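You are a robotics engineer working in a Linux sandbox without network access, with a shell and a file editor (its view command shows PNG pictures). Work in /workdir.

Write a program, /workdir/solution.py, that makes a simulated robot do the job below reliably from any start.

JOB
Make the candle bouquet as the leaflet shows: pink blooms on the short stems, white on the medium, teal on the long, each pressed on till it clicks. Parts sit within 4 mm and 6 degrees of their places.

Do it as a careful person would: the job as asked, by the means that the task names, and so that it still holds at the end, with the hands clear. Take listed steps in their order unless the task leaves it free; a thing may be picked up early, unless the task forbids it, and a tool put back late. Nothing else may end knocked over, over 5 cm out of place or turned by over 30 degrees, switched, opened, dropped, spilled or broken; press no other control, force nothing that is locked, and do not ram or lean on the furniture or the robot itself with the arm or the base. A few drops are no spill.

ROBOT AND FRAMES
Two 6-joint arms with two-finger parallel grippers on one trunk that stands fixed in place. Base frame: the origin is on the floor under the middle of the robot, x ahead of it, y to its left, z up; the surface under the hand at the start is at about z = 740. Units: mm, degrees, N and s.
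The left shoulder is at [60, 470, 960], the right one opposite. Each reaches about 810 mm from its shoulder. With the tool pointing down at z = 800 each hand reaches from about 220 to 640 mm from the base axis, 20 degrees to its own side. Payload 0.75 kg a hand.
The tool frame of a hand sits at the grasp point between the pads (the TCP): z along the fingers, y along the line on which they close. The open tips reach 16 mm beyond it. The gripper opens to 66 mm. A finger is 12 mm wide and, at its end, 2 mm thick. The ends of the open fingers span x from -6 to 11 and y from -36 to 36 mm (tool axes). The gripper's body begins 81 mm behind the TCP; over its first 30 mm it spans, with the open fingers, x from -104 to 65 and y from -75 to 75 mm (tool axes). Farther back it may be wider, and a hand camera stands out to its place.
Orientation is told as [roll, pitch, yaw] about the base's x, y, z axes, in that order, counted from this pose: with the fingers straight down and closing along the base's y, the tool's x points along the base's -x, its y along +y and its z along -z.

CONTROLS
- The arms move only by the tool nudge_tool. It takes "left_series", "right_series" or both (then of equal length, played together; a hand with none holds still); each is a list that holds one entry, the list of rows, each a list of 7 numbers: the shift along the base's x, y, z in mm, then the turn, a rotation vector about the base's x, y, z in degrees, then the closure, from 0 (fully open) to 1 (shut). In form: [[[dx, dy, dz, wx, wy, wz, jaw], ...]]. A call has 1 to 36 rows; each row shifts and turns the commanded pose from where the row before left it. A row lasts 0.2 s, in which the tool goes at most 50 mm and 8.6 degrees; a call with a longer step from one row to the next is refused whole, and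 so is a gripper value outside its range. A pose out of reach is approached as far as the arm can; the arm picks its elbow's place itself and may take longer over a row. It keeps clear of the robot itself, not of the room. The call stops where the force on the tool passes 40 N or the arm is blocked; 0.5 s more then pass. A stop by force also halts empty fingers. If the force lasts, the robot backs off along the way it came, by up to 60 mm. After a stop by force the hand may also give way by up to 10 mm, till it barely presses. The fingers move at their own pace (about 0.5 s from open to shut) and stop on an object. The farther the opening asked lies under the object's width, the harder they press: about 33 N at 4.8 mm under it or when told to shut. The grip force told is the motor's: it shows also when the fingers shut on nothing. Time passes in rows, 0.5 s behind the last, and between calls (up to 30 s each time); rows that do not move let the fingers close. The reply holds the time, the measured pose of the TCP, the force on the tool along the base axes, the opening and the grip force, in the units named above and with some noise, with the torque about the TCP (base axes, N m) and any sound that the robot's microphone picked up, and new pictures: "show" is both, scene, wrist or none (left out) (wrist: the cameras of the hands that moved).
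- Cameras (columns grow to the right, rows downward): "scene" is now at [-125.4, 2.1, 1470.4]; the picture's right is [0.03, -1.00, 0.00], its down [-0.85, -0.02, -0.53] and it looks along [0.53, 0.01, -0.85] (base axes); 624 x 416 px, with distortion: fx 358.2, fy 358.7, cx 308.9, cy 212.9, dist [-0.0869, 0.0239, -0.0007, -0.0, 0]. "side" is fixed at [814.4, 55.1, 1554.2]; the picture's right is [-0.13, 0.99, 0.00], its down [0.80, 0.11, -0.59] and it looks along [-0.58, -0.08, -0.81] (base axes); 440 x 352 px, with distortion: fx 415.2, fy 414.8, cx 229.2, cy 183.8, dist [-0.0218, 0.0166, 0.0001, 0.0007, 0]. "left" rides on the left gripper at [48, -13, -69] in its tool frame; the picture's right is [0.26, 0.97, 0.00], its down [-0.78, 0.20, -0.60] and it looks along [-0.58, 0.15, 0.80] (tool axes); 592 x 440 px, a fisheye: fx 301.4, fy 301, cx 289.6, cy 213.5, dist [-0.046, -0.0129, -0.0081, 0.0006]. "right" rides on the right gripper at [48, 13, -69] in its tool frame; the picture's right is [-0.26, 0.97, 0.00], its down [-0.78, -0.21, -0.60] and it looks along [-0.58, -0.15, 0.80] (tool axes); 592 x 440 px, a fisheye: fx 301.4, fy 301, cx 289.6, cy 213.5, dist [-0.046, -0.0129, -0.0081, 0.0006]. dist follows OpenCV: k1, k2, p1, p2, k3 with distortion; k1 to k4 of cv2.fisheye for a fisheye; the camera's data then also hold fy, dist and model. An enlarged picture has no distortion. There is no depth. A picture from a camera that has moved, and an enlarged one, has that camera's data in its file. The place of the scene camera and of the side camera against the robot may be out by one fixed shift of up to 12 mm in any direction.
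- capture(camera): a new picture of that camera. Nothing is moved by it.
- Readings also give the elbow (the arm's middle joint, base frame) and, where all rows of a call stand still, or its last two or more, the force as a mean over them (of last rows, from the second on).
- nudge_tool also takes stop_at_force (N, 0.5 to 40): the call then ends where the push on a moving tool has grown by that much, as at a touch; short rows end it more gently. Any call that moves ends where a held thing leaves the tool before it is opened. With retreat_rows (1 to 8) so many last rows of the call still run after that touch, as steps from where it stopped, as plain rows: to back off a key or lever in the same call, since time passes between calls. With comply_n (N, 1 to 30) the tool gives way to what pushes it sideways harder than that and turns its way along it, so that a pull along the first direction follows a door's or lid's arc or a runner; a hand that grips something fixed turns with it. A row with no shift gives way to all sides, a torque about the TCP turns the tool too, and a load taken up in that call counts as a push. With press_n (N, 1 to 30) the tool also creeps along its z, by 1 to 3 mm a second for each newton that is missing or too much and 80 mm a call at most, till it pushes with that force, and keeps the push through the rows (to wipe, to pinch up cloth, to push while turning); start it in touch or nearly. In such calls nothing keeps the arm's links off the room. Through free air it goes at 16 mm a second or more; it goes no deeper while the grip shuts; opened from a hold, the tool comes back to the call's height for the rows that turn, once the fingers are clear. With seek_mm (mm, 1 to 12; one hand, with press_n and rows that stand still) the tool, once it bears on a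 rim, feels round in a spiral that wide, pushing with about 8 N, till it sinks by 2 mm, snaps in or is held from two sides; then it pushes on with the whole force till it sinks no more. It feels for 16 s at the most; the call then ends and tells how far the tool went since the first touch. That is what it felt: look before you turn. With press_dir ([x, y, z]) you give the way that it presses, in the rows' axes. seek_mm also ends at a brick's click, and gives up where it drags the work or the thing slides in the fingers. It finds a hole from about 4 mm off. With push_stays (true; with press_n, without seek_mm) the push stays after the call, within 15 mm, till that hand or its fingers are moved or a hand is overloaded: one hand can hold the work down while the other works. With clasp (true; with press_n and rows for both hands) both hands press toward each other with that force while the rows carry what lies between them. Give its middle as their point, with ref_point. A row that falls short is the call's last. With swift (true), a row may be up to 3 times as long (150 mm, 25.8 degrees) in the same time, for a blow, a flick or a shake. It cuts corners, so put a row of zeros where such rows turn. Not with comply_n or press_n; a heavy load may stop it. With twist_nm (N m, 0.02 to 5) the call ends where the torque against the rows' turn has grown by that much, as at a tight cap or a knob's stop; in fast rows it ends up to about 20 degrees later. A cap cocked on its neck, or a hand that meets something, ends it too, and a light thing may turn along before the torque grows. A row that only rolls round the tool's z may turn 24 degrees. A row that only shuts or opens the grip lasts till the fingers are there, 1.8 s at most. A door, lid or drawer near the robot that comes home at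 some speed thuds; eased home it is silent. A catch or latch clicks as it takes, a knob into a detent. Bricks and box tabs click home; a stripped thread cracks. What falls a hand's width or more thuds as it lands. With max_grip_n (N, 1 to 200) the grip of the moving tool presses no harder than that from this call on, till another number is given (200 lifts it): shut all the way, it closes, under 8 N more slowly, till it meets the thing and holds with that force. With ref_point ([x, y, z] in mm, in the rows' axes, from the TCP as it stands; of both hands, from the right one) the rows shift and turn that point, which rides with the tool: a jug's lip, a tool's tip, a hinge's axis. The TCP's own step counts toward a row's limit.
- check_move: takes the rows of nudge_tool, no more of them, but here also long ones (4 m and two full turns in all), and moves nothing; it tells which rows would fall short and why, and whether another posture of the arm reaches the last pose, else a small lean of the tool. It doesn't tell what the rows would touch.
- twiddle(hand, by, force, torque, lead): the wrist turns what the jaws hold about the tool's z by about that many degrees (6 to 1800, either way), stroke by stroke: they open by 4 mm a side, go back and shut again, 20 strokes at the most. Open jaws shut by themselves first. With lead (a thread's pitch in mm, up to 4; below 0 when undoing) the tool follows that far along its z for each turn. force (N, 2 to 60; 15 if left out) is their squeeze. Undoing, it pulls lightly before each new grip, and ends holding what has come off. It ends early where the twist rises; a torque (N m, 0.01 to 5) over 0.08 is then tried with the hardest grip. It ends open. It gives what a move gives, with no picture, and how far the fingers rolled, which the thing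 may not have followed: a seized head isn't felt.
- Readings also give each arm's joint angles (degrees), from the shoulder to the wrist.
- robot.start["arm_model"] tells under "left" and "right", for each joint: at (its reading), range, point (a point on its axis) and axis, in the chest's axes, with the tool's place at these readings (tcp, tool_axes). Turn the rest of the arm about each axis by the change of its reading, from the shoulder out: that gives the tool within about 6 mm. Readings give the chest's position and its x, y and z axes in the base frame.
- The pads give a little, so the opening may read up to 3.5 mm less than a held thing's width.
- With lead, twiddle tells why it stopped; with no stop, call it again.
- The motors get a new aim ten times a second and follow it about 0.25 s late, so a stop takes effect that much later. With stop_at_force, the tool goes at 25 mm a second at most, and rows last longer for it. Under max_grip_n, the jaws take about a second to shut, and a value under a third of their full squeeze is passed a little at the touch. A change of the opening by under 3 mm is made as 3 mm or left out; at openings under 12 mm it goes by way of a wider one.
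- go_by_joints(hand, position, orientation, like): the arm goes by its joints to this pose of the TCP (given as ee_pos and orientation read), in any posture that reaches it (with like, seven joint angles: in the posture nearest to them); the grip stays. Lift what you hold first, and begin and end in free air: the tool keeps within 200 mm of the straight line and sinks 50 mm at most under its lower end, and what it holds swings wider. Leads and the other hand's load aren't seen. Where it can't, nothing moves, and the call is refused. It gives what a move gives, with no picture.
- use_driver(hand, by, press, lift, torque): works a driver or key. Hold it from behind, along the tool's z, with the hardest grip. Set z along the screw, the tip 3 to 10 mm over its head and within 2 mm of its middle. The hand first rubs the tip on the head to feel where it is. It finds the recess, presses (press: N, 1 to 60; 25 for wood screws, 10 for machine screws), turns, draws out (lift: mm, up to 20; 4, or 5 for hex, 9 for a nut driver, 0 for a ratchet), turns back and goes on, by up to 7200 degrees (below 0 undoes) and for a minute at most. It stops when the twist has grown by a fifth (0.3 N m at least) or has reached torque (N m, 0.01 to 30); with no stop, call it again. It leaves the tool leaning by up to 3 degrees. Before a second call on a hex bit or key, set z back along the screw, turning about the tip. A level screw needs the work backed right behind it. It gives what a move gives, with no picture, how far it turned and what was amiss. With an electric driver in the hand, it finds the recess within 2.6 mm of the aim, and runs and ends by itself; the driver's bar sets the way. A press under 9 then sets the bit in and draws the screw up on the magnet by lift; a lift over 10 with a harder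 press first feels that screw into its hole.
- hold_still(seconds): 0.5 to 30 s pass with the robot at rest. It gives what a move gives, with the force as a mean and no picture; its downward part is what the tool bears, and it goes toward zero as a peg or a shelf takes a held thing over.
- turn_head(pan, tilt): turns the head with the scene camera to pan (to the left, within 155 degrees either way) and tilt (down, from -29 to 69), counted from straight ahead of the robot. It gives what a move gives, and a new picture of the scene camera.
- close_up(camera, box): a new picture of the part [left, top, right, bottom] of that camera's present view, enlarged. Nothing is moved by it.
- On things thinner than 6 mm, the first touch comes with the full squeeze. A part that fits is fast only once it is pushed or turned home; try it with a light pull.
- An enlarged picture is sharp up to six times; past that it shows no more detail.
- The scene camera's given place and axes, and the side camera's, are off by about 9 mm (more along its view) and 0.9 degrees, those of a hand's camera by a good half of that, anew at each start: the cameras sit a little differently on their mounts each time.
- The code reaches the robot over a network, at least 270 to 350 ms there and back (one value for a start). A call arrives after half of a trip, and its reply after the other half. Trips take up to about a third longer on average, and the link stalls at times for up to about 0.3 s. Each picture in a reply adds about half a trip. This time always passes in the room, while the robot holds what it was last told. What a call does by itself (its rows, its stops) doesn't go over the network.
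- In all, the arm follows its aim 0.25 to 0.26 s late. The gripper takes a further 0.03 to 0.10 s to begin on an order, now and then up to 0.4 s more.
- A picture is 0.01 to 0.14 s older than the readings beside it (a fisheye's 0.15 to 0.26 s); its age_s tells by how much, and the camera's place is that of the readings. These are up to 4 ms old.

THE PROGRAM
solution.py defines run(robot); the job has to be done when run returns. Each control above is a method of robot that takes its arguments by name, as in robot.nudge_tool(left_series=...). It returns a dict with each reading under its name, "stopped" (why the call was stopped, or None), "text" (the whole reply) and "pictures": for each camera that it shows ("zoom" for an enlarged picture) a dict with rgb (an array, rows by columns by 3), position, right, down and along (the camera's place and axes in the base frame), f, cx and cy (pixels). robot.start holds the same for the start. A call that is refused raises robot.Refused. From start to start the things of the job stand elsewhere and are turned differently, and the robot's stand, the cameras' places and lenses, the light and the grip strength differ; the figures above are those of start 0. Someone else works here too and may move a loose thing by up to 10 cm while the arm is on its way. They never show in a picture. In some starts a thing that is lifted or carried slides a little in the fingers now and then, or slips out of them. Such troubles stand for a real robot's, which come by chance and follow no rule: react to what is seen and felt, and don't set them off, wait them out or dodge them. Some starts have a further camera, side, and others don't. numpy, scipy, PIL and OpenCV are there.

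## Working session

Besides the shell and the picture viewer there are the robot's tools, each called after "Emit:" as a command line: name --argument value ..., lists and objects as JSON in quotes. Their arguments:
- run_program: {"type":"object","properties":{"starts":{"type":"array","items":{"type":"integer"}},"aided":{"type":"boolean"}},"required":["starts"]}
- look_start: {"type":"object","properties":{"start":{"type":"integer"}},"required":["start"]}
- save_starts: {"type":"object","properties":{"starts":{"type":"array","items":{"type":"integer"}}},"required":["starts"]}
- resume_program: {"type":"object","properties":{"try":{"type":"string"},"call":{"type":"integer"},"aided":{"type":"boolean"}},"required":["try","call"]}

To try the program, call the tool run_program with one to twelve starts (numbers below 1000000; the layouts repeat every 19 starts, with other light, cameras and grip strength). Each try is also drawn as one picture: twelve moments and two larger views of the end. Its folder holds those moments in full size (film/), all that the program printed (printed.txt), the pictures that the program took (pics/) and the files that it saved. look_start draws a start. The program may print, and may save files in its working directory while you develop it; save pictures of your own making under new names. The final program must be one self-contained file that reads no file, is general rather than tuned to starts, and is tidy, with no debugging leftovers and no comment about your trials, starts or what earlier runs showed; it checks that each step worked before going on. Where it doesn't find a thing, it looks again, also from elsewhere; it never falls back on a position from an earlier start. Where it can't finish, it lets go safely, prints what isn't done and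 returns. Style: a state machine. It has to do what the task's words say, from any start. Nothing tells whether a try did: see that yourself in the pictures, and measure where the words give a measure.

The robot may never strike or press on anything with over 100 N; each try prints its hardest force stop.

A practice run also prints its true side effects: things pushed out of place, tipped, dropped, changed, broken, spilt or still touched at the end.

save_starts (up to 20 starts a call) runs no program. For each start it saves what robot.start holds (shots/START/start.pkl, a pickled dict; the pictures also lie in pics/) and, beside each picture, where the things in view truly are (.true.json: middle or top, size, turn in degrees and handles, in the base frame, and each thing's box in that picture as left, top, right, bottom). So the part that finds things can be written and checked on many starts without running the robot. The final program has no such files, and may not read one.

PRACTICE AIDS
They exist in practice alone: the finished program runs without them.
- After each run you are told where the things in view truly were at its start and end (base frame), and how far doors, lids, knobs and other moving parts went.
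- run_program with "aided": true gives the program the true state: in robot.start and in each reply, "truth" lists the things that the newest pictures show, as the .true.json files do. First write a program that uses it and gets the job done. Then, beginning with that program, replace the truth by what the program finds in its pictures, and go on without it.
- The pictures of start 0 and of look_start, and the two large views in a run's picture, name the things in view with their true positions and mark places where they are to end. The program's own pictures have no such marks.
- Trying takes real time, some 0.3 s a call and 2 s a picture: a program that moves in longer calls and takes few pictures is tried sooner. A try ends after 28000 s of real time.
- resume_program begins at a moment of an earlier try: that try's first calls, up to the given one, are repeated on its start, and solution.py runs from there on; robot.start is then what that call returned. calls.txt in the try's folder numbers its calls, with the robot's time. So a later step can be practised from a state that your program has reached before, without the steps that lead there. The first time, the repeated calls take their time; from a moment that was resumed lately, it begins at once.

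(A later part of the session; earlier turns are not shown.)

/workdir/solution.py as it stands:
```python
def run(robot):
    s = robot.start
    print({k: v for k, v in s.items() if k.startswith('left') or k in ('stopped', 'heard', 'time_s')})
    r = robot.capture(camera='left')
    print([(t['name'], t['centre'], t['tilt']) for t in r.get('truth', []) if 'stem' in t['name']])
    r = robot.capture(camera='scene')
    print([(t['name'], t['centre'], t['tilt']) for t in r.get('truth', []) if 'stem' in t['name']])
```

```bash
cd /workdir && wc -l src/*.py && cat dev/build.sh
```

```text
   90 src/a_head.py
  169 src/b_arm.py
  281 src/c_vision.py
  144 src/d_parts.py
   96 src/e_scene.py
  343 src/f_plan.py
  226 src/g_eyes.py
  550 src/h_job.py
 1899 total
#!/bin/bash
cd /workdir
if [ "$1" = final ]; then cat src/*.py | grep -v '# DBG$' > solution.py; else cat src/*.py dev/dbg.py $1 > solution.py; fi
python3 -c "compile(open('solution.py').read(),'s','exec')"
```

```bash
cd /workdir && cat src/a_head.py src/b_arm.py
```

```text
"""Builds the candle bouquet: stems into the planter, blooms onto the stems, in the leaflet's order."""
import copy
import enum
import itertools

import cv2
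import numpy as np
from scipy.ndimage import map_coordinates
from scipy.spatial.transform import Rotation

# ---------------------------------------------------------------- small geometry (mm, degrees)

UP = np.array([0.0, 0.0, 1.0])
TOOL_DOWN = np.diag([-1.0, 1.0, -1.0])


def rot(vector):
    return cv2.Rodrigues(np.radians(np.asarray(vector, float)))[0]


def rotvec(matrix):
    return np.degrees(Rotation.from_matrix(matrix).as_rotvec())


def unit(v):
    return v / np.maximum(np.linalg.norm(v, axis=-1, keepdims=True), 1e-9)


def wrap(angle, period=360.0):
    return (angle + period / 2) % period - period / 2


def heading(azimuth):
    angle = np.radians(azimuth)
    return np.stack([np.cos(angle), np.sin(angle), 0 * angle], axis=-1)


def azimuth_of(v):
    return np.degrees(np.arctan2(v[1], v[0]))


def angle_between(a, b):
    return np.degrees(np.arccos(np.clip(unit(a) @ unit(b), -1, 1)))


def turn_onto(a, b):
    """The smallest rotation that takes direction a to direction b."""
    return rot(unit(np.cross(a, b)) * angle_between(a, b))


def attitude(azimuth, tilt):
    """Tool axes with level jaws and the fingers leaning by tilt from straight down toward azimuth."""
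    azimuth, tilt = np.broadcast_arrays(azimuth, np.radians(tilt))
    fingers = np.sin(tilt)[..., None] * heading(azimuth) - np.cos(tilt)[..., None] * UP
    jaws = heading(azimuth + 90.0)
    return np.stack([np.cross(jaws, fingers), jaws, fingers], axis=-1)


class Pose:
    """A rigid placement: a @ b chains placements, a(points) maps points."""

    def __init__(self, p=(0, 0, 0), R=np.eye(3)):
        self.p, self.R = np.array(p, float), np.array(R, float)

    def __matmul__(self, other):
        return Pose(self(other.p), self.R @ other.R)

    def __call__(self, points):
        return np.asarray(points, float) @ self.R.T + self.p

    def inv(self):
        return Pose(-self.p @ self.R, self.R.T)

    def shifted(self, d):
        return Pose(self.p + d, self.R)

    def nudged(self, x):
        """Shifted by x[:3] and turned about its own origin by x[3:], along the outer axes."""
        return Pose(self.p + x[:3], rot(x[3:6]) @ self.R)

    def turned(self, R):
        return Pose(self.p, R @ self.R)

    def minus(self, other):
        return np.r_[self.p - other.p, rotvec(self.R @ other.R.T)]


class Trouble(Exception):
    """A step didn't work; it may be tried again."""


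# ---------------------------------------------------------------- arms

HANDS = ("left", "right")
SIDE = {"left": 1.0, "right": -1.0}
OTHER = {"left": "right", "right": "left"}
SHOULDER = {"left": np.array([60.0, 470.0, 960.0]), "right": np.array([60.0, -470.0, 960.0])}
UPPER_ARM, FOREARM, HAND_LENGTH, ELBOW_OFFSET = 305.85, 300.0, 199.7, 11.23
LONGEST_REACH = 589.0
FLANGE = np.array([[0.0, 0.0, 1.0], [0.0, 1.0, 0.0], [-1.0, 0.0, 0.0]])
JOINT_LOW = np.array([-165.0, -95.0, 15.0, -160.0, 10.0, -165.0])
JOINT_HIGH = np.array([165.0, 68.5, 165.0, 160.0, 117.0, 165.0])
FRICTION_BAND = np.array([0.14, 0.85, 0.38, 0.15, 0.2, 0.15])
STIFFNESS = np.array([1.15, 4.2, 6.4, 0.6, 1.8, 0.6])  # N m per degree
FULL_OPENING = 66.0
GRIP_FORCE = 20.0  # N; wax doesn't bear the full squeeze


def elbow_of(hand, q):
    waist, lean = np.radians(-SIDE[hand] * q[..., 0]), np.radians(q[..., 1] + ELBOW_OFFSET)
    return SHOULDER[hand] + UPPER_ARM * np.stack([np.cos(waist) * np.sin(lean), np.sin(waist) * np.sin(lean), np.cos(lean)], axis=-1)


def wrist_of(pose):
    return pose.p - HAND_LENGTH * pose.R[..., 2]


def spare_reach(hand, pose):
    return LONGEST_REACH - np.linalg.norm(wrist_of(pose) - SHOULDER[hand], axis=-1)


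def forward(hand, q):
    """The tool's pose at joint angles q."""
    s = SIDE[hand]
    forearm = rot([0, 0, -s * q[0]]) @ rot([0, q[1] + q[2] - 90, 0])
    R = forearm @ rot([-s * q[3], 0, 0]) @ rot([0, q[4], 0]) @ rot([-s * q[5], 0, 0]) @ FLANGE
    return Pose(elbow_of(hand, q) + FOREARM * forearm[:, 0] + HAND_LENGTH * R[:, 2], R)


def inverse(hand, pose):
    """Joint angles for one pose or many, with the elbow up and the wrist bent forward; NaN beyond the arm's length."""
    s, w = SIDE[hand], wrist_of(pose) - SHOULDER[hand]
    d = np.linalg.norm(w, axis=-1)
    d = np.where((d > 30) & (d < UPPER_ARM + FOREARM), d, np.nan)
    waist = np.arctan2(w[..., 1], w[..., 0])
    lean = np.arctan2(np.hypot(w[..., 0], w[..., 1]), w[..., 2]) - np.arccos((UPPER_ARM**2 + d * d - FOREARM**2) / (2 * UPPER_ARM * d))
    bend = np.arccos((d * d - UPPER_ARM**2 - FOREARM**2) / (2 * UPPER_ARM * FOREARM))
    across = np.stack([-np.sin(waist), np.cos(waist), 0 * waist], axis=-1)
    along = np.stack([np.cos(waist) * np.sin(lean + bend), np.sin(waist) * np.sin(lean + bend), np.cos(lean + bend)], axis=-1)
    M = np.stack([along, across, np.cross(along, across)], axis=-2) @ pose.R @ FLANGE.T
    q = np.stack([-s * waist, lean, bend, -s * np.arctan2(M[..., 1, 0], -M[..., 2, 0]),
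                  np.arccos(np.clip(M[..., 0, 0], -1, 1)), -s * np.arctan2(M[..., 0, 1], M[..., 0, 2])], axis=-1)
    return np.degrees(q) + [0, -ELBOW_OFFSET, ELBOW_OFFSET, 0, 0, 0]


def reaches(hand, pose):
    q = inverse(hand, pose)
    return np.all((q > JOINT_LOW) & (q < JOINT_HIGH), axis=-1) & (spare_reach(hand, pose) > 0)


class Arm:
    """One arm. Its joints are springs that stick, so commands lead them by a friction band and by the load."""

    def __init__(self, robot, name):
        self.robot, self.name = robot, name
        self.slack, self.opening, self.sounds = np.zeros(6), FULL_OPENING, ""
        self.read(robot.start)

    def band(self, q):
        """The shoulder sticks the more, the farther the arm reaches out."""
        return FRICTION_BAND * [1, np.linalg.norm((forward(self.name, q).p - SHOULDER[self.name])[:2]) / 560, 1, 1, 1, 1]

    def read(self, reply):
        key = self.name + "_"
        turn = Rotation.from_euler("xyz", reply[key + "orientation"], degrees=True).as_matrix()
        self.pose = Pose(reply[key + "ee_pos"], turn @ TOOL_DOWN)
        told = np.array(reply[key + "joint angles"])[[0, 1, 3, 4, 5, 6]]
        exact = inverse(self.name, self.pose)
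        self.q = exact if np.abs(exact - told).max() < 1.0 else told
        self.width = reply[key + "grip_width"]
        self.force = np.array(reply.get(key + "mean force", reply[key + "force"]))
        self.sounds += str(reply.get("heard", ""))
        return reply

    def play(self, rows, **options):
        """A move that is cut short leaves the command at the measured pose."""
        rows = [[float(v) for v in row] + [1 - self.opening / FULL_OPENING] for row in rows]
        try:
            reply = self.read(self.robot.nudge_tool(**{self.name + "_series": [rows]}, **options))
        except self.robot.Refused as refusal:
            raise Trouble(f"the {self.name} arm's move was refused: {refusal}")
        if reply["stopped"] or any("out of reach" in key for key in reply):
            self.slack = np.zeros(6)
            raise Trouble(f"the {self.name} arm's move ended early: {reply['stopped'] or 'out of reach'}")

    def grip(self, opening):
        if opening != self.opening or abs(self.width - opening) > 3:
            self.opening = opening
            self.play([np.zeros(6)] * 2, max_grip_n=GRIP_FORCE)

    def follow(self, path):
        """Goes through these joint angles, one to a row, and learns from where it ends."""
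        if np.isnan(path).any():
            raise Trouble(f"the {self.name} arm doesn't reach")
        q, slack, band = self.q, self.slack, self.band(path[-1])
        command, rows = forward(self.name, q + slack), []
        for previous, waypoint in zip([q, *path], path):
            slack = np.where(np.abs(waypoint - previous) > 0.04 / len(path), band * np.sign(waypoint - previous), slack)
            following = forward(self.name, waypoint + slack)
            rows.append(following.minus(command))
            command = following
        self.play(rows + [np.zeros(6)])
        lead = path[-1] + slack - self.q
        slack = np.where((self.q - q) * np.sign(slack) > 0.15, slack, np.clip(lead, -band, band))
        self.slack = slack + 0.4 * np.clip(lead - slack, -0.4, 0.4) * (np.abs(path[-1] - q).max() < 12)

    def swing(self, q):
        """Turns all joints evenly to these angles."""
        poses = [forward(self.name, waypoint) for waypoint in np.linspace(self.q, q, 11)]
        count = 10 * max(rows_for(b.minus(a), 25.0, 5.0) for a, b in zip(poses, poses[1:]))
        path = np.linspace(self.q, q, int(count) + 3)[1:]
        for part in np.array_split(path, len(path) // 35 + 1):
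            self.follow(part)

    def line(self, goal, stride=16.0):
        """Goes straight to a pose, by stride mm a row."""
        way = goal.minus(self.pose)
        count = int(np.clip(np.ceil(rows_for(way, stride, 3.0)), 2, 35))
        self.follow(np.array([inverse(self.name, self.pose.nudged(way * step / count)) for step in range(1, count + 1)]))

    def settle(self, goal, within, stride=16.0):
        for _ in range(3):
            self.line(goal, stride)
            miss = goal.minus(self.pose)
            if np.linalg.norm(miss[:3] * [1, 1, 0.5]) < within and np.linalg.norm(miss[3:]) < max(within, 1.0):
                break

    def tug(self, height):
        """Whether the hand follows a short pull upward; if it doesn't, the pull is eased off."""
        goal = self.pose.shifted(height * UP)
        self.line(goal, 6.0)
        follows = goal.p[2] - self.pose.p[2] < 0.6 * height
        if not follows:
            self.play([self.pose.minus(goal) / 3] * 3)
        return follows

    def lean(self, command):
        """Moves the command from where it leads the joints now to these joint angles."""
        self.play([forward(self.name, command).minus(forward(self.name, self.q + self.slack)) / 3] * 3 + [np.zeros(6)] * 2)
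        self.slack = command - self.q

    def push(self, aim, force):
        """Bears straight down with about this force, at the place and in the attitude of aim."""
        q = inverse(self.name, Pose([*aim.p[:2], self.pose.p[2]], aim.R))
        pose = forward(self.name, q)
        levers = np.array([forward(self.name, q + 0.01 * e).p[2] - pose.p[2] for e in np.eye(6)]) * np.degrees(0.1)
        sinking = inverse(self.name, pose.shifted(-2 * UP)) - q
        self.lean(q - force * levers / STIFFNESS + 0.8 * self.band(q) * np.clip(sinking / 0.05, -1, 1))

    def relax(self):
        self.lean(self.q)

    def heard_click(self):
        return "snap" in self.sounds or "click" in self.sounds


def rows_for(way, stride, turn):
    return max(np.linalg.norm(way[:3]) / stride, np.linalg.norm(way[3:]) / turn)
```

```bash
cd /workdir && cat src/h_job.py
```

```text
# ---------------------------------------------------------------- the job

PARK = {hand: inverse(hand, Pose([300, 400 * SIDE[hand], 1050], attitude(-20 * SIDE[hand], 0))) for hand in HANDS}
PRESS_FORCES = np.arange(4.0, 45.0, 3.0)
HARDEST_PRESS = 34.0
MOST_TROUBLES, MOST_SETBACKS = 24, 9


class State(enum.Enum):
    PREPARE = enum.auto()
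    SURVEY = enum.auto()
    SEARCH = enum.auto()
    PLAN = enum.auto()
    FETCH = enum.auto()
    PLANT = enum.auto()
    CROWN = enum.auto()
    SET_DOWN = enum.auto()
    PUT_BACK = enum.auto()
    INSPECT = enum.auto()
    RECOVER = enum.auto()
    GIVE_UP = enum.auto()
    DONE = enum.auto()


class Job:
    """The state machine: each state is the method of its name and returns the next state."""

    def __init__(self, robot):
        self.robot, self.head, self.table = robot, Head(robot), Table()
        self.hands = {name: Hand(robot, name) for name in HANDS}
        self.steps, self.move, self.origin = leaflet_steps(DIAGONALS[0]), None, None
        self.prepared, self.troubles = False, 0
        self.setbacks, self.attempt, self.posts = 0, None, []
        self.mishaps = (Trouble, robot.Refused, ValueError)  # a fit to a useless picture ends in ValueError

    def run(self):
        state = State.PREPARE
        while state is not State.DONE:
            try:
                note("==", state.name)  # DBG
                state = getattr(self, state.name.lower())()
            except self.mishaps as trouble:
                print("Trouble:", trouble)
                self.troubles, self.setbacks = self.troubles + 1, self.setbacks + 1
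                state = State.RECOVER if self.troubles < MOST_TROUBLES and self.setbacks < MOST_SETBACKS else State.GIVE_UP

    # ---- getting about

    def travel(self, hand, q):
        hand.leave()
        other = self.hands[OTHER[hand.name]]
        solids = self.table.solids() + arm_solids(other.name, other.pose)
        for stop in plan_route(hand.name, hand.q, q, hand.spheres(), solids):
            hand.swing(stop)

    def travel_to(self, hand, tool):
        goal = hand.reading_for(tool)
        self.travel(hand, inverse(hand.name, goal if reaches(hand.name, goal) else tool))

    def park(self):
        for hand in sorted(self.hands.values(), key=lambda hand: hand.part is not None):
            if np.abs(hand.q - PARK[hand.name]).max() > 4:
                self.travel(hand, PARK[hand.name])

    def carrier(self):
        return next((hand for hand in self.hands.values() if hand.part), None)

    def check_hold(self, hand):
        if not hand.holds():
            raise Trouble(f"the {hand.part} part has left the {hand.name} hand")

    def let_go(self, hand, visit, stations):
        """Opens the fingers and leaves along these stations of the visit."""
        shift = hand.tool.p - visit.tool(2).p
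        hand.grip(visit.approach.opening)
        hand.part, hand.exits = None, [Pose(visit.tool(station).p + shift, hand.pose.R) for station in stations[::-1]]
        hand.leave()

    def step_done(self):
        self.table.put(self.move.part, self.move.hole)
        self.setbacks, self.attempt, self.posts, self.table.failed = 0, None, [], []
        return State.SURVEY

    # ---- looking

    def prepare(self):
        """Sets the cameras right: the head's by the planter's level top, the hands' by their fingers, and all to one another."""
        self.park()
        self.head.face(tilt=HEAD_TILT + 5 * np.sin(2 * self.setbacks))
        seen = self.find_planter_again()
        self.head.correct(seen, standing(seen))
        self.table.planter, self.table.rack = standing(seen), None
        self.head.optics.balance(self.head.view, self.table.planter(PLAIN_TOP))
        self.look_over_table()
        shift = np.mean([self.align(hand) for hand in self.hands.values()], axis=0)
        self.head.correct(Pose(), Pose(shift))
        self.table.planter, self.table.rack, self.table.loose = self.table.planter.shifted(shift), None, {}
        self.prepared, self.setbacks, self.posts = True, 0, []
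        return State.SURVEY

    def align(self, hand):
        """Sets a hand's camera right, and gives how far it sees the planter from where the head does."""
        planter = self.table.planter
        hand.grip(0.0)
        hand.empty_width = hand.width
        note("empty", hand.width)  # DBG
        hand.grip(FULL_OPENING)
        self.take_post(hand, planter.p[None], self.table.solids(), [], margin=55.0)
        hand.calibrate()
        view = hand.zoom(around(planter.p, 120, -60, 10))
        seen = fit_planter(view, planter, self.table.free_holes(), 60, 3.0)
        if seen is None or not hand.calibrated:
            raise Trouble(f"the {hand.name} hand's camera doesn't show its fingers and the planter clearly")
        hand.optics.balance(view, seen(PLAIN_TOP))
        offset = (hand.level_by(seen).p - planter.p) * [1, 1, 0]
        note("offset", hand.name, seen.p - planter.p, offset, rotvec(hand.trim), hand.optics.gains)  # DBG
        self.park()
        return offset

    def take_post(self, hand, targets, solids, other_eyes, margin=30.0):
        """Brings a hand's camera to where it sees the targets; after a setback, to another place than before."""
        tried = [eye for name, eye in self.posts[-4:] if name == hand.name and self.setbacks]
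        post = plan_watch(hand.name, solids, targets, other_eyes, tried, margin)
        if post is None:
            raise Trouble(f"the {hand.name} hand finds no place to look from")
        self.posts.append((hand.name, post(-CAMERA_DISTANCE * CAMERA_AXIS[hand.name])))
        self.travel_to(hand, post)

    def find_planter_again(self):
        """The planter as the head sees it: where it was before, else wherever it stands now."""
        table = self.table
        for search in (False, True):
            guess = find_planter(self.head.panorama()) if search else table.planter
            seen = guess and fit_planter(self.head.zoom(around(guess.p, 100, -60, 10)), guess, table.free_holes(), 14, 1.0)
            if seen:
                turn = azimuth_of(seen.R[:, 0]) - azimuth_of((table.planter or seen).R[:, 0])
                return seen @ Pose(R=rot([0, 0, wrap(turn, 90) - turn]))
        raise Trouble("the planter isn't seen")

    def look_over_table(self):
        table, view = self.table, self.head.panorama()
        table.leaflet = find_leaflet(view) or table.leaflet
        table.rack = table.rack or find_rack(view)
        if table.rack is None:
            raise Trouble("the rack of stems isn't seen")
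        table.note_blooms(view)
        survey_truth(self)  # DBG

    def find_stray_stems(self):
        """A stem that is out of the hand and unaccounted for may stand in the rack or in its hole."""
        table = self.table

        def stands(kind, foot):
            lacking = table.spare(kind) - any(hand.part == kind for hand in self.hands.values())
            return lacking > 0 and stem_stands(self.head.zoom(around(foot, 30, 30, STEM_LENGTH[kind])), kind, foot)

        for kind, holes in self.steps[::2]:
            for hole in holes:
                if hole not in table.planted and stands(kind, table.stem_foot(hole)):
                    table.put(kind, hole)
        for slot, kind in enumerate(RACK_ORDER):
            if slot not in table.racked and stands(kind, table.slot(slot)):
                table.racked[slot] = kind

    def survey(self):
        self.park()
        self.table.planter = standing(self.find_planter_again())
        self.look_over_table()
        self.find_stray_stems()
        return State.PLAN

    def search(self):
        """Looks with the hands at the part of the table that the bouquet hides from the head."""
        table, known = self.table, len(self.table.loose)
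        behind = table.planter.p + 110 * unit((table.planter.p - self.head.eye) * [1, 1, 0]) + (DISC_HEIGHT - PLANTER_HEIGHT) * UP
        for hand in sorted(self.hands.values(), key=lambda hand: np.linalg.norm(behind - SHOULDER[hand.name]))[::(-1) ** self.setbacks]:
            hand.grip(FULL_OPENING)
            self.take_post(hand, behind[None], table.solids(), [], margin=45.0)
            table.note_blooms(hand.look())
            self.park()
            table.note_blooms(self.head.panorama())
            if len(table.loose) > known:
                return State.PLAN
        raise Trouble("a part that is needed isn't seen anywhere")

    def inspect(self):
        """Looks whether each bloom that the head can see still sits on its stem."""
        table = self.table
        view = self.head.zoom(around(table.planter.p, 80, 40, 140))
        for hole in sorted(table.crowned):
            seat, colour = table.seat(hole), BLOOM_FOR[table.planted[hole]]
            likeness = bloom_likeness(view, colour, seat + shifts_across(view, seat, 7, 1.0)).max()
            note("inspect", hole, colour, likeness)  # DBG
            if likeness < 0.1 and not table.hides(seat + DISC_HEIGHT * UP, self.head.eye, 8.0, ("hole", hole)):
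                table.crowned.remove(hole)
                raise Trouble(f"a {colour} bloom isn't on its stem")
        print("The bouquet is finished.")
        return State.DONE

    # ---- choosing

    def plan(self):
        table, eye = self.table, self.head.eye
        if self.carrier():
            return self.plan_again()
        if not table.planted:
            self.steps = min(map(leaflet_steps, DIAGONALS), key=lambda steps: plan_cost(plan_steps(table, steps, eye)))
        plan = plan_steps(table, self.steps, eye)
        if not plan:
            return State.INSPECT
        part, move, _ = plan[0]
        if not table.sources(part):
            return State.SEARCH
        self.move = self.needed_shift(plan) or move
        if self.move is None:
            raise Trouble(f"no way is found to bring a {part} part to its place")
        note("move", self.move.part, self.move.hand, self.move.source, self.move.hole, self.move.pick.tilt, self.move.pick.azimuth, self.move.place.azimuth, self.move.cost)  # DBG
        self.attempt = self.move.pick
        return State.FETCH

    def needed_shift(self, plan):
        """A move that gets a bloom out now from where it would be hard to reach when its turn comes."""
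        for part, move, table in plan:
            cost = move.cost if move else NO_WAY
            if part not in STEM_LENGTH and cost > 7:
                for source in [move.source] if move else table.sources(part):
                    shift = plan_shift(self.table, source)
                    if shift and shift.cost + 2 < cost:
                        return shift
        return None

    def plan_again(self):
        """Goes on with the part in the hand; it is put back if it can't get to its place or keeps failing to."""
        move = self.move
        place = move.place if move.hole is None else plan_placing(self.table, move, self.head.eye)
        if place is None or self.setbacks % 4 == 0:
            return State.PUT_BACK
        move.place = place
        return self.placing_state()

    def placing_state(self):
        self.attempt = self.move.place
        return State.PLANT if self.move.part in STEM_LENGTH else State.SET_DOWN if self.move.hole is None else State.CROWN

    # ---- handling

    def fetch(self):
        move, hand = self.move, self.hands[self.move.hand]
        part, visit, stem = move.part, move.pick, move.part in STEM_LENGTH
        hand.grip(visit.approach.first_opening)
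        self.travel_to(hand, visit.tool(0))
        seen = spot_racked_stem(hand, self.table, move.source[1]) if stem else see_bloom(hand, part, visit.approach.foot, 36)
        if seen is None or (not stem and np.linalg.norm((seen.p - visit.approach.foot)[:2]) > 27 + 10 * self.setbacks):
            raise Trouble(f"the {part} part isn't where it was seen")
        for station, enough in ((0, 15.0), (1, 0.0), (2, 2.0), (2, 2.0), (2, 2.5), (2, 4.0)):
            seen = hand.level_by(seen)
            goal = hand.eased(visit.tool(station, seen.p), visit.azimuth, self.table.solids(move.source))
            note("station", station, "seen", seen.p, "planned", visit.approach.foot, "miss", goal.minus(hand.tool), "trim", rotvec(hand.trim))  # DBG
            there = np.linalg.norm(goal.p - hand.tool.p) < enough
            if station == 2 and there:
                break
            if station == 0 and (there or not reaches(hand.name, hand.reading_for(goal))):
                continue
            if station > 0:
                hand.grip(visit.approach.opening)
                hand.exits = (hand.exits + [hand.pose])[:2]
            hand.go(goal, within=(6.0, 2.5, 1.5)[station], stride=6.0 if station == 2 else 16.0)
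            if stem:
                seen = see_stem(hand, part, seen, max(RACK_HEIGHT, STEM_LENGTH[part] - 85))
            else:
                seen = see_bloom(hand, part, seen.p, 8 if station else 12)
            if seen is None:
                raise Trouble(f"the {part} part isn't seen ahead of the fingers")
        else:
            raise Trouble(f"the fingers don't come to rest round the {part} part")
        hand.grip(0.0)
        held = hand.tool.inv() @ seen
        hand.part, hand.held = part, held.shifted([0, -held([0, 0, grip_height(part)])[1], 0])
        note("width", hand.width)  # DBG
        if not hand.holds(1.0 if stem else 35.0):
            self.let_go(hand, visit, (1, 0))
            raise Trouble(f"the fingers don't close on the {part} part")
        self.origin = hand.pose @ hand.held
        self.table.take(move.source)
        hand.exits = [hand.pose.shifted(height * UP) for height in (visit.approach.stations[3, 1], SLOT_DEPTH + 5)]
        if stem and not self.loosen(hand, visit):
            self.table.racked[move.source[1]] = part
            self.let_go(hand, visit, (1, 0))
            raise Trouble(f"the {part} stem sticks in the rack")
        hand.leave()
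        self.check_hold(hand)
        return self.placing_state()

    def loosen(self, hand, visit):
        """Whether the held stem comes up in its slot. One that leans toward the hand jams, and is pushed upright first."""
        start = hand.pose
        for lean in (0.0, 0.04, 0.08):
            if lean:
                hand.line(start.shifted(lean * visit.approach.height * heading(visit.azimuth)))
            if hand.tug(16.0):
                return True
            note("jam", lean, hand.pose.minus(start), hand.force)  # DBG
        return False

    def plant(self):
        move, hand = self.move, self.hands[self.move.hand]
        visit, hole = move.place, move.place.approach.foot
        entry, depth = visit.approach.stations[0, 1], -visit.approach.stations[2, 1]

        def at(height, drift):
            lean = stem_lean(height)
            tool = Pose(R=attitude(visit.azimuth, visit.tilt + lean))
            return hand.bringing(tool, hole + height * UP - drift, rot(-lean * heading(visit.azimuth + 90)) @ UP)

        self.travel_to(hand, at(entry, 0))
        self.check_hold(hand)
        lookout = Lookout(self, hand)
        for height in [h for h in (70.0, 28.0) if h < entry - 15] + [HOVER] * 7:
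            if not lookout.measure() and height == HOVER:
                raise Trouble("the held stem isn't seen from two sides")
            miss = hand.load.p + lookout.drift - hole - height * UP
            note("miss", height, miss, angle_between(hand.load.R[:, 2], UP))  # DBG
            if np.linalg.norm(miss[:2]) < 1.3 and abs(miss[2]) < 3 and angle_between(hand.load.R[:, 2], UP) < 1.5:
                break
            hand.exits = [hand.reading_for(at(entry, lookout.drift))]
            hand.go(at(height, lookout.drift), within=2.5 if height > HOVER else 1.0, stride=10.0)
        if np.linalg.norm(miss[:2]) > 2.5:
            raise Trouble("the stem doesn't come to rest over its hole")
        hand.exits.append(hand.pose)
        for height in (-10.0, -depth):
            for _ in range(3):
                hand.line(hand.reading_for(at(height, lookout.drift)), 3.0)
                miss = hand.load.p + lookout.drift - hole - height * UP
                note("sink", height, miss, hand.force)  # DBG
                if miss[2] < 3:
                    break
            if miss[2] > 5 or (height > -depth and not lookout.sees_entered()):
                raise Trouble("the stem doesn't go into its hole")
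        self.let_go(hand, visit, (3, 4))
        height = lookout.standing_height()
        note("standing", height)  # DBG
        if height is None or height > 3:
            raise Trouble("the stem isn't seen standing on the bottom of its hole")
        return self.step_done()

    def crown(self):
        move, table, hand = self.move, self.table, self.hands[self.move.hand]
        visit, kind = move.place, table.planted[move.hole]
        seat_height = STEM_LENGTH[kind] - PEG_LENGTH
        stem = None
        for back in visit.tilt - 30 + np.array([0, 18, -18]):
            self.travel_to(hand, visit.tool(0, visit.approach.foot - back * heading(visit.azimuth)))
            self.check_hold(hand)
            stem = spot_planted_stem(hand, kind, Pose(table.stem_foot(move.hole)))
            if stem:
                break
        if not see_held_bloom(hand):
            raise Trouble("the bloom isn't seen well between the fingers")
        hand.exits = [hand.pose]
        for gap, enough in ((26, 0.0), (14, 1.2), (14, 1.2), (14, 1.2), (14, 1.5), (14, 2.0), (14, 2.5)):
            if stem is None:
                raise Trouble("the stem's top isn't seen")
            stem = hand.level_by(stem)
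            goal = hand.bringing(visit.tool(1), stem([0, 0, seat_height]) + (PEG_LENGTH + gap) * UP)
            miss = goal.minus(hand.tool)
            note("miss", gap, miss, "trim", rotvec(hand.trim))  # DBG
            if np.linalg.norm(miss[:2]) < enough and abs(miss[2]) < 3 and np.linalg.norm(miss[3:]) < 2:
                break
            hand.go(goal, within=1.2, stride=10.0)
            stem = see_stem(hand, kind, stem, seat_height - 45)
        else:
            raise Trouble("the bloom doesn't come to rest over its stem")
        hand.exits.append(hand.pose)
        seat = stem([0, 0, seat_height])
        aim = hand.reading_for(hand.bringing(visit.tool(1), seat))
        hand_truth(self, hand, "above")  # DBG
        hand.line(aim.shifted(2 * UP), 3.0)
        self.press(hand, aim)
        self.let_go(hand, visit, (3, 4))
        seen = see_bloom(hand, move.part, seat, 10)
        note("seated", seen and seen.p - seat)  # DBG
        if seen is None:
            raise Trouble("the bloom isn't seen on its stem")
        return self.step_done()

    def press(self, hand, aim):
        """Presses the held bloom home, harder and harder, till it clicks."""
        hand.sounds = ""
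        note("engaged", hand.pose.minus(aim), hand.force)  # DBG
        for force in PRESS_FORCES:
            hand.push(aim, force)
            note("press", force, hand.pose.minus(aim), hand.force, hand.sounds)  # DBG
            blocked = force > 8 and hand.pose.p[2] - aim.p[2] > 6
            if hand.heard_click() or blocked or np.linalg.norm(hand.force) > HARDEST_PRESS:
                break
        hand.relax()
        if not hand.heard_click():
            raise Trouble("the bloom doesn't click home")

    def set_down(self):
        hand, visit = self.hands[self.move.hand], self.move.place
        self.travel_to(hand, visit.tool(0))
        self.check_hold(hand)
        hand.exits = [hand.pose]
        hand.go(hand.bringing(visit.tool(1), visit.approach.foot * [1, 1, 0] + (self.origin.p[2] + 14) * UP))
        self.lower_onto_table(hand)
        self.let_go(hand, visit, (3, 4))
        return State.SURVEY

    def lower_onto_table(self, hand):
        """Goes down in small steps till the hand no longer follows."""
        lag, start = 0.0, hand.pose
        for _ in range(16):
            goal = Pose([*start.p[:2], hand.pose.p[2] - 3], start.R)
            hand.line(goal)
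            lag = 0.6 * lag + max(hand.pose.p[2] - goal.p[2], 0)
            note("lower", hand.pose.p, lag, hand.force)  # DBG
            if lag > 4.5:
                break

    def put_back(self):
        """Returns the part in the hand to where it was taken from; the next survey tells whether it stands there."""
        hand, visit = self.carrier(), self.move.pick
        stem = hand.part in STEM_LENGTH
        if not stem:
            see_held_bloom(hand)
        home = self.origin @ hand.held.inv()
        self.travel(hand, inverse(hand.name, home.shifted(visit.approach.stations[3, 1] * UP)))
        hand.exits = [hand.pose]
        for height in SLOT_DEPTH + np.array([10, 3, -3, -14]) if stem else (10, 1):
            hand.settle(home.shifted(height * UP), 1.0, 3.0)
            note("back", height, hand.pose.minus(home.shifted(height * UP)), hand.force, hand.width)  # DBG
        self.let_go(hand, visit, (1, 0))
        return State.SURVEY

    # ---- trouble

    def recover(self):
        """Backs out, takes note of a part that is lost, and makes the way that failed less likely to be chosen again."""
        for hand in self.hands.values():
            hand.play([np.zeros(6)])
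            if hand.part and not hand.holds():
                hand.part = None
            hand.leave()
        if self.attempt:
            self.table.failed.append((self.move.hand, self.attempt))
            self.attempt = None
        return State.SURVEY if self.prepared else State.PREPARE

    def give_up(self):
        for action in (self.recover, self.put_back, self.put_back, self.park):
            try:
                if action != self.put_back or self.carrier():
                    action()
            except self.mishaps as trouble:
                print("Trouble:", trouble)
        left = [part for part, holes in self.steps for hole in holes if not self.table.has(part, hole)]
        print("Not done:", ", ".join(part + (" stem" if part in STEM_LENGTH else " bloom") for part in left) or "the last check")
        return State.DONE


class Lookout:
    """Watches a held stem over the planter with the other hand's camera and the head's, each judged against the planter."""

    def __init__(self, job, holder):
        self.job, self.holder, self.watcher = job, holder, job.hands[OTHER[holder.name]]
        self.table, self.hole, self.kind = job.table, job.move.place.approach.foot, holder.part
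        self.drift, self.found, self.planters = np.zeros(3), False, {}
        self.shown = min(STEM_GRIP[self.kind] - 16, 75)
        visit = job.move.place
        solids = self.table.solids() + [solid for station in (0, 2, 4) for solid in arm_solids(holder.name, visit.tool(station))]
        self.watcher.grip(FULL_OPENING)
        job.take_post(self.watcher, self.hole + np.outer([8, 20, 35, 50], UP), solids, [job.head.eye])

    def views(self, low, high):
        """Pictures of the planter and of the room between two heights over the hole, all in the table's frame."""
        planter, views = self.table.planter, []
        points = np.vstack([around(planter.p, 85, -45, 0), around(self.hole, 25, low, high)])
        for camera, reach, tilt in ((self.job.head, 8, 0.3), (self.watcher, 45, 3.0)):
            known = self.planters.get(camera)
            view = camera.zoom(points if known is None else (known @ planter.inv())(points))
            seen = fit_planter(view, known or planter, self.table.free_holes(), 0 if known else reach, 0.3 if known else tilt)
            if seen is None:
                raise Trouble("the planter isn't where it was seen")
            self.planters[camera] = seen
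            views.append(view.within(seen @ planter.inv()))
        return views

    def fit(self, views, held, shifts, spread):
        """The stem's fit near this place in the hand; None unless both cameras show it, as one alone leaves its distance open."""
        guess = (self.holder.tool @ held).shifted(self.drift)
        guess, _ = best_shift(views, stem_outlines(STEM_LENGTH[self.kind], high=42, spacing=3.0), [guess], shifts, gap=2.5)
        fit = fit_stem(views, self.kind, guess, spread, 0, self.shown, [4, 3, 2, 1.5, 1, 1])
        return fit if fit.share > 0.35 and np.trace(fit.covariance[:2, :2]) < 0.5 else None

    def search(self, views):
        """Finds the stem, which may have slid down or swung between the fingers."""
        fits = {}
        for swing in (0, -9, 9, -18, 18, -28, 28):
            held = Pose(R=rot([0, swing, 0])) @ self.holder.held
            fit = self.fit(views, held, shift_grid(34, 2.0, np.arange(-32, 21, 4)), [6, 6, 6, 4, 4, 1])
            if fit:
                fits[fit] = held
                if fit.share > 0.8:
                    break
        if not fits:
            return None
        fit = best_of(list(fits))
        self.holder.held = fits[fit]
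        return fit

    def measure(self):
        """Whether the stem is seen. Then drift leads from the holder's idea of its place to the table's frame."""
        holder = self.holder
        height = holder.load.p[2] + self.drift[2] - self.hole[2]
        views = self.views(height - (10 if self.found else 25), height + 75)
        fit = self.found and self.fit(views, holder.held, shift_grid(6, 1.0, (-4, -2, 0, 2, 4)), [3, 3, 3, 1.5, 1.5, 1])
        fit = fit or self.search(views)
        self.found = fit is not None
        if self.found:
            holder.retrim(turn_onto(holder.load.R[:, 2], fit.pose.R[:, 2]))
            self.drift = fit.pose.p - holder.load.p
            note("drift", self.drift, "share", fit.share, "trim", rotvec(holder.trim))  # DBG
            stem_truth(self.job, self.kind, fit.pose)  # DBG
        return self.found

    def sees_entered(self):
        """Whether the held stem's shaft runs down into the hole."""
        guess = self.holder.load.shifted(self.drift)
        sunk = self.hole[2] - guess.p[2]
        fit = fit_stem(self.views(0, 60), self.kind, guess, [2, 2, 0.5, 2, 2, 1], sunk + 2, self.shown)
        return fit.share > 0.3 and np.linalg.norm(fit.pose([0, 0, sunk])[:2] - self.hole[:2]) < 2.2

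    def standing_height(self):
        """How far the stem that was let go stands above the bottom of its hole; None if it isn't there."""
        length, guess = STEM_LENGTH[self.kind], Pose(self.hole - HOLE_DEPTH * UP)
        views = self.views(0, length)
        found, _ = best_shift(views, stem_outlines(length, length - 30), [guess], shift_grid(4, 1.0, np.arange(-2, 32)), gap=1.5)
        fit = fit_stem(views, self.kind, found, [2, 2, 2, 1.5, 1.5, 1], HOLE_DEPTH + 2)
        return fit.pose.p[2] - guess.p[2] if fit.share > 0.3 else None


def standing(planter):
    """The planter's pose put level on the table."""
    return Pose([*planter.p[:2], TABLE_Z + PLANTER_HEIGHT], rot([0, 0, azimuth_of(planter.R[:, 0])]))


def run(robot):
    Job(robot).run()
```

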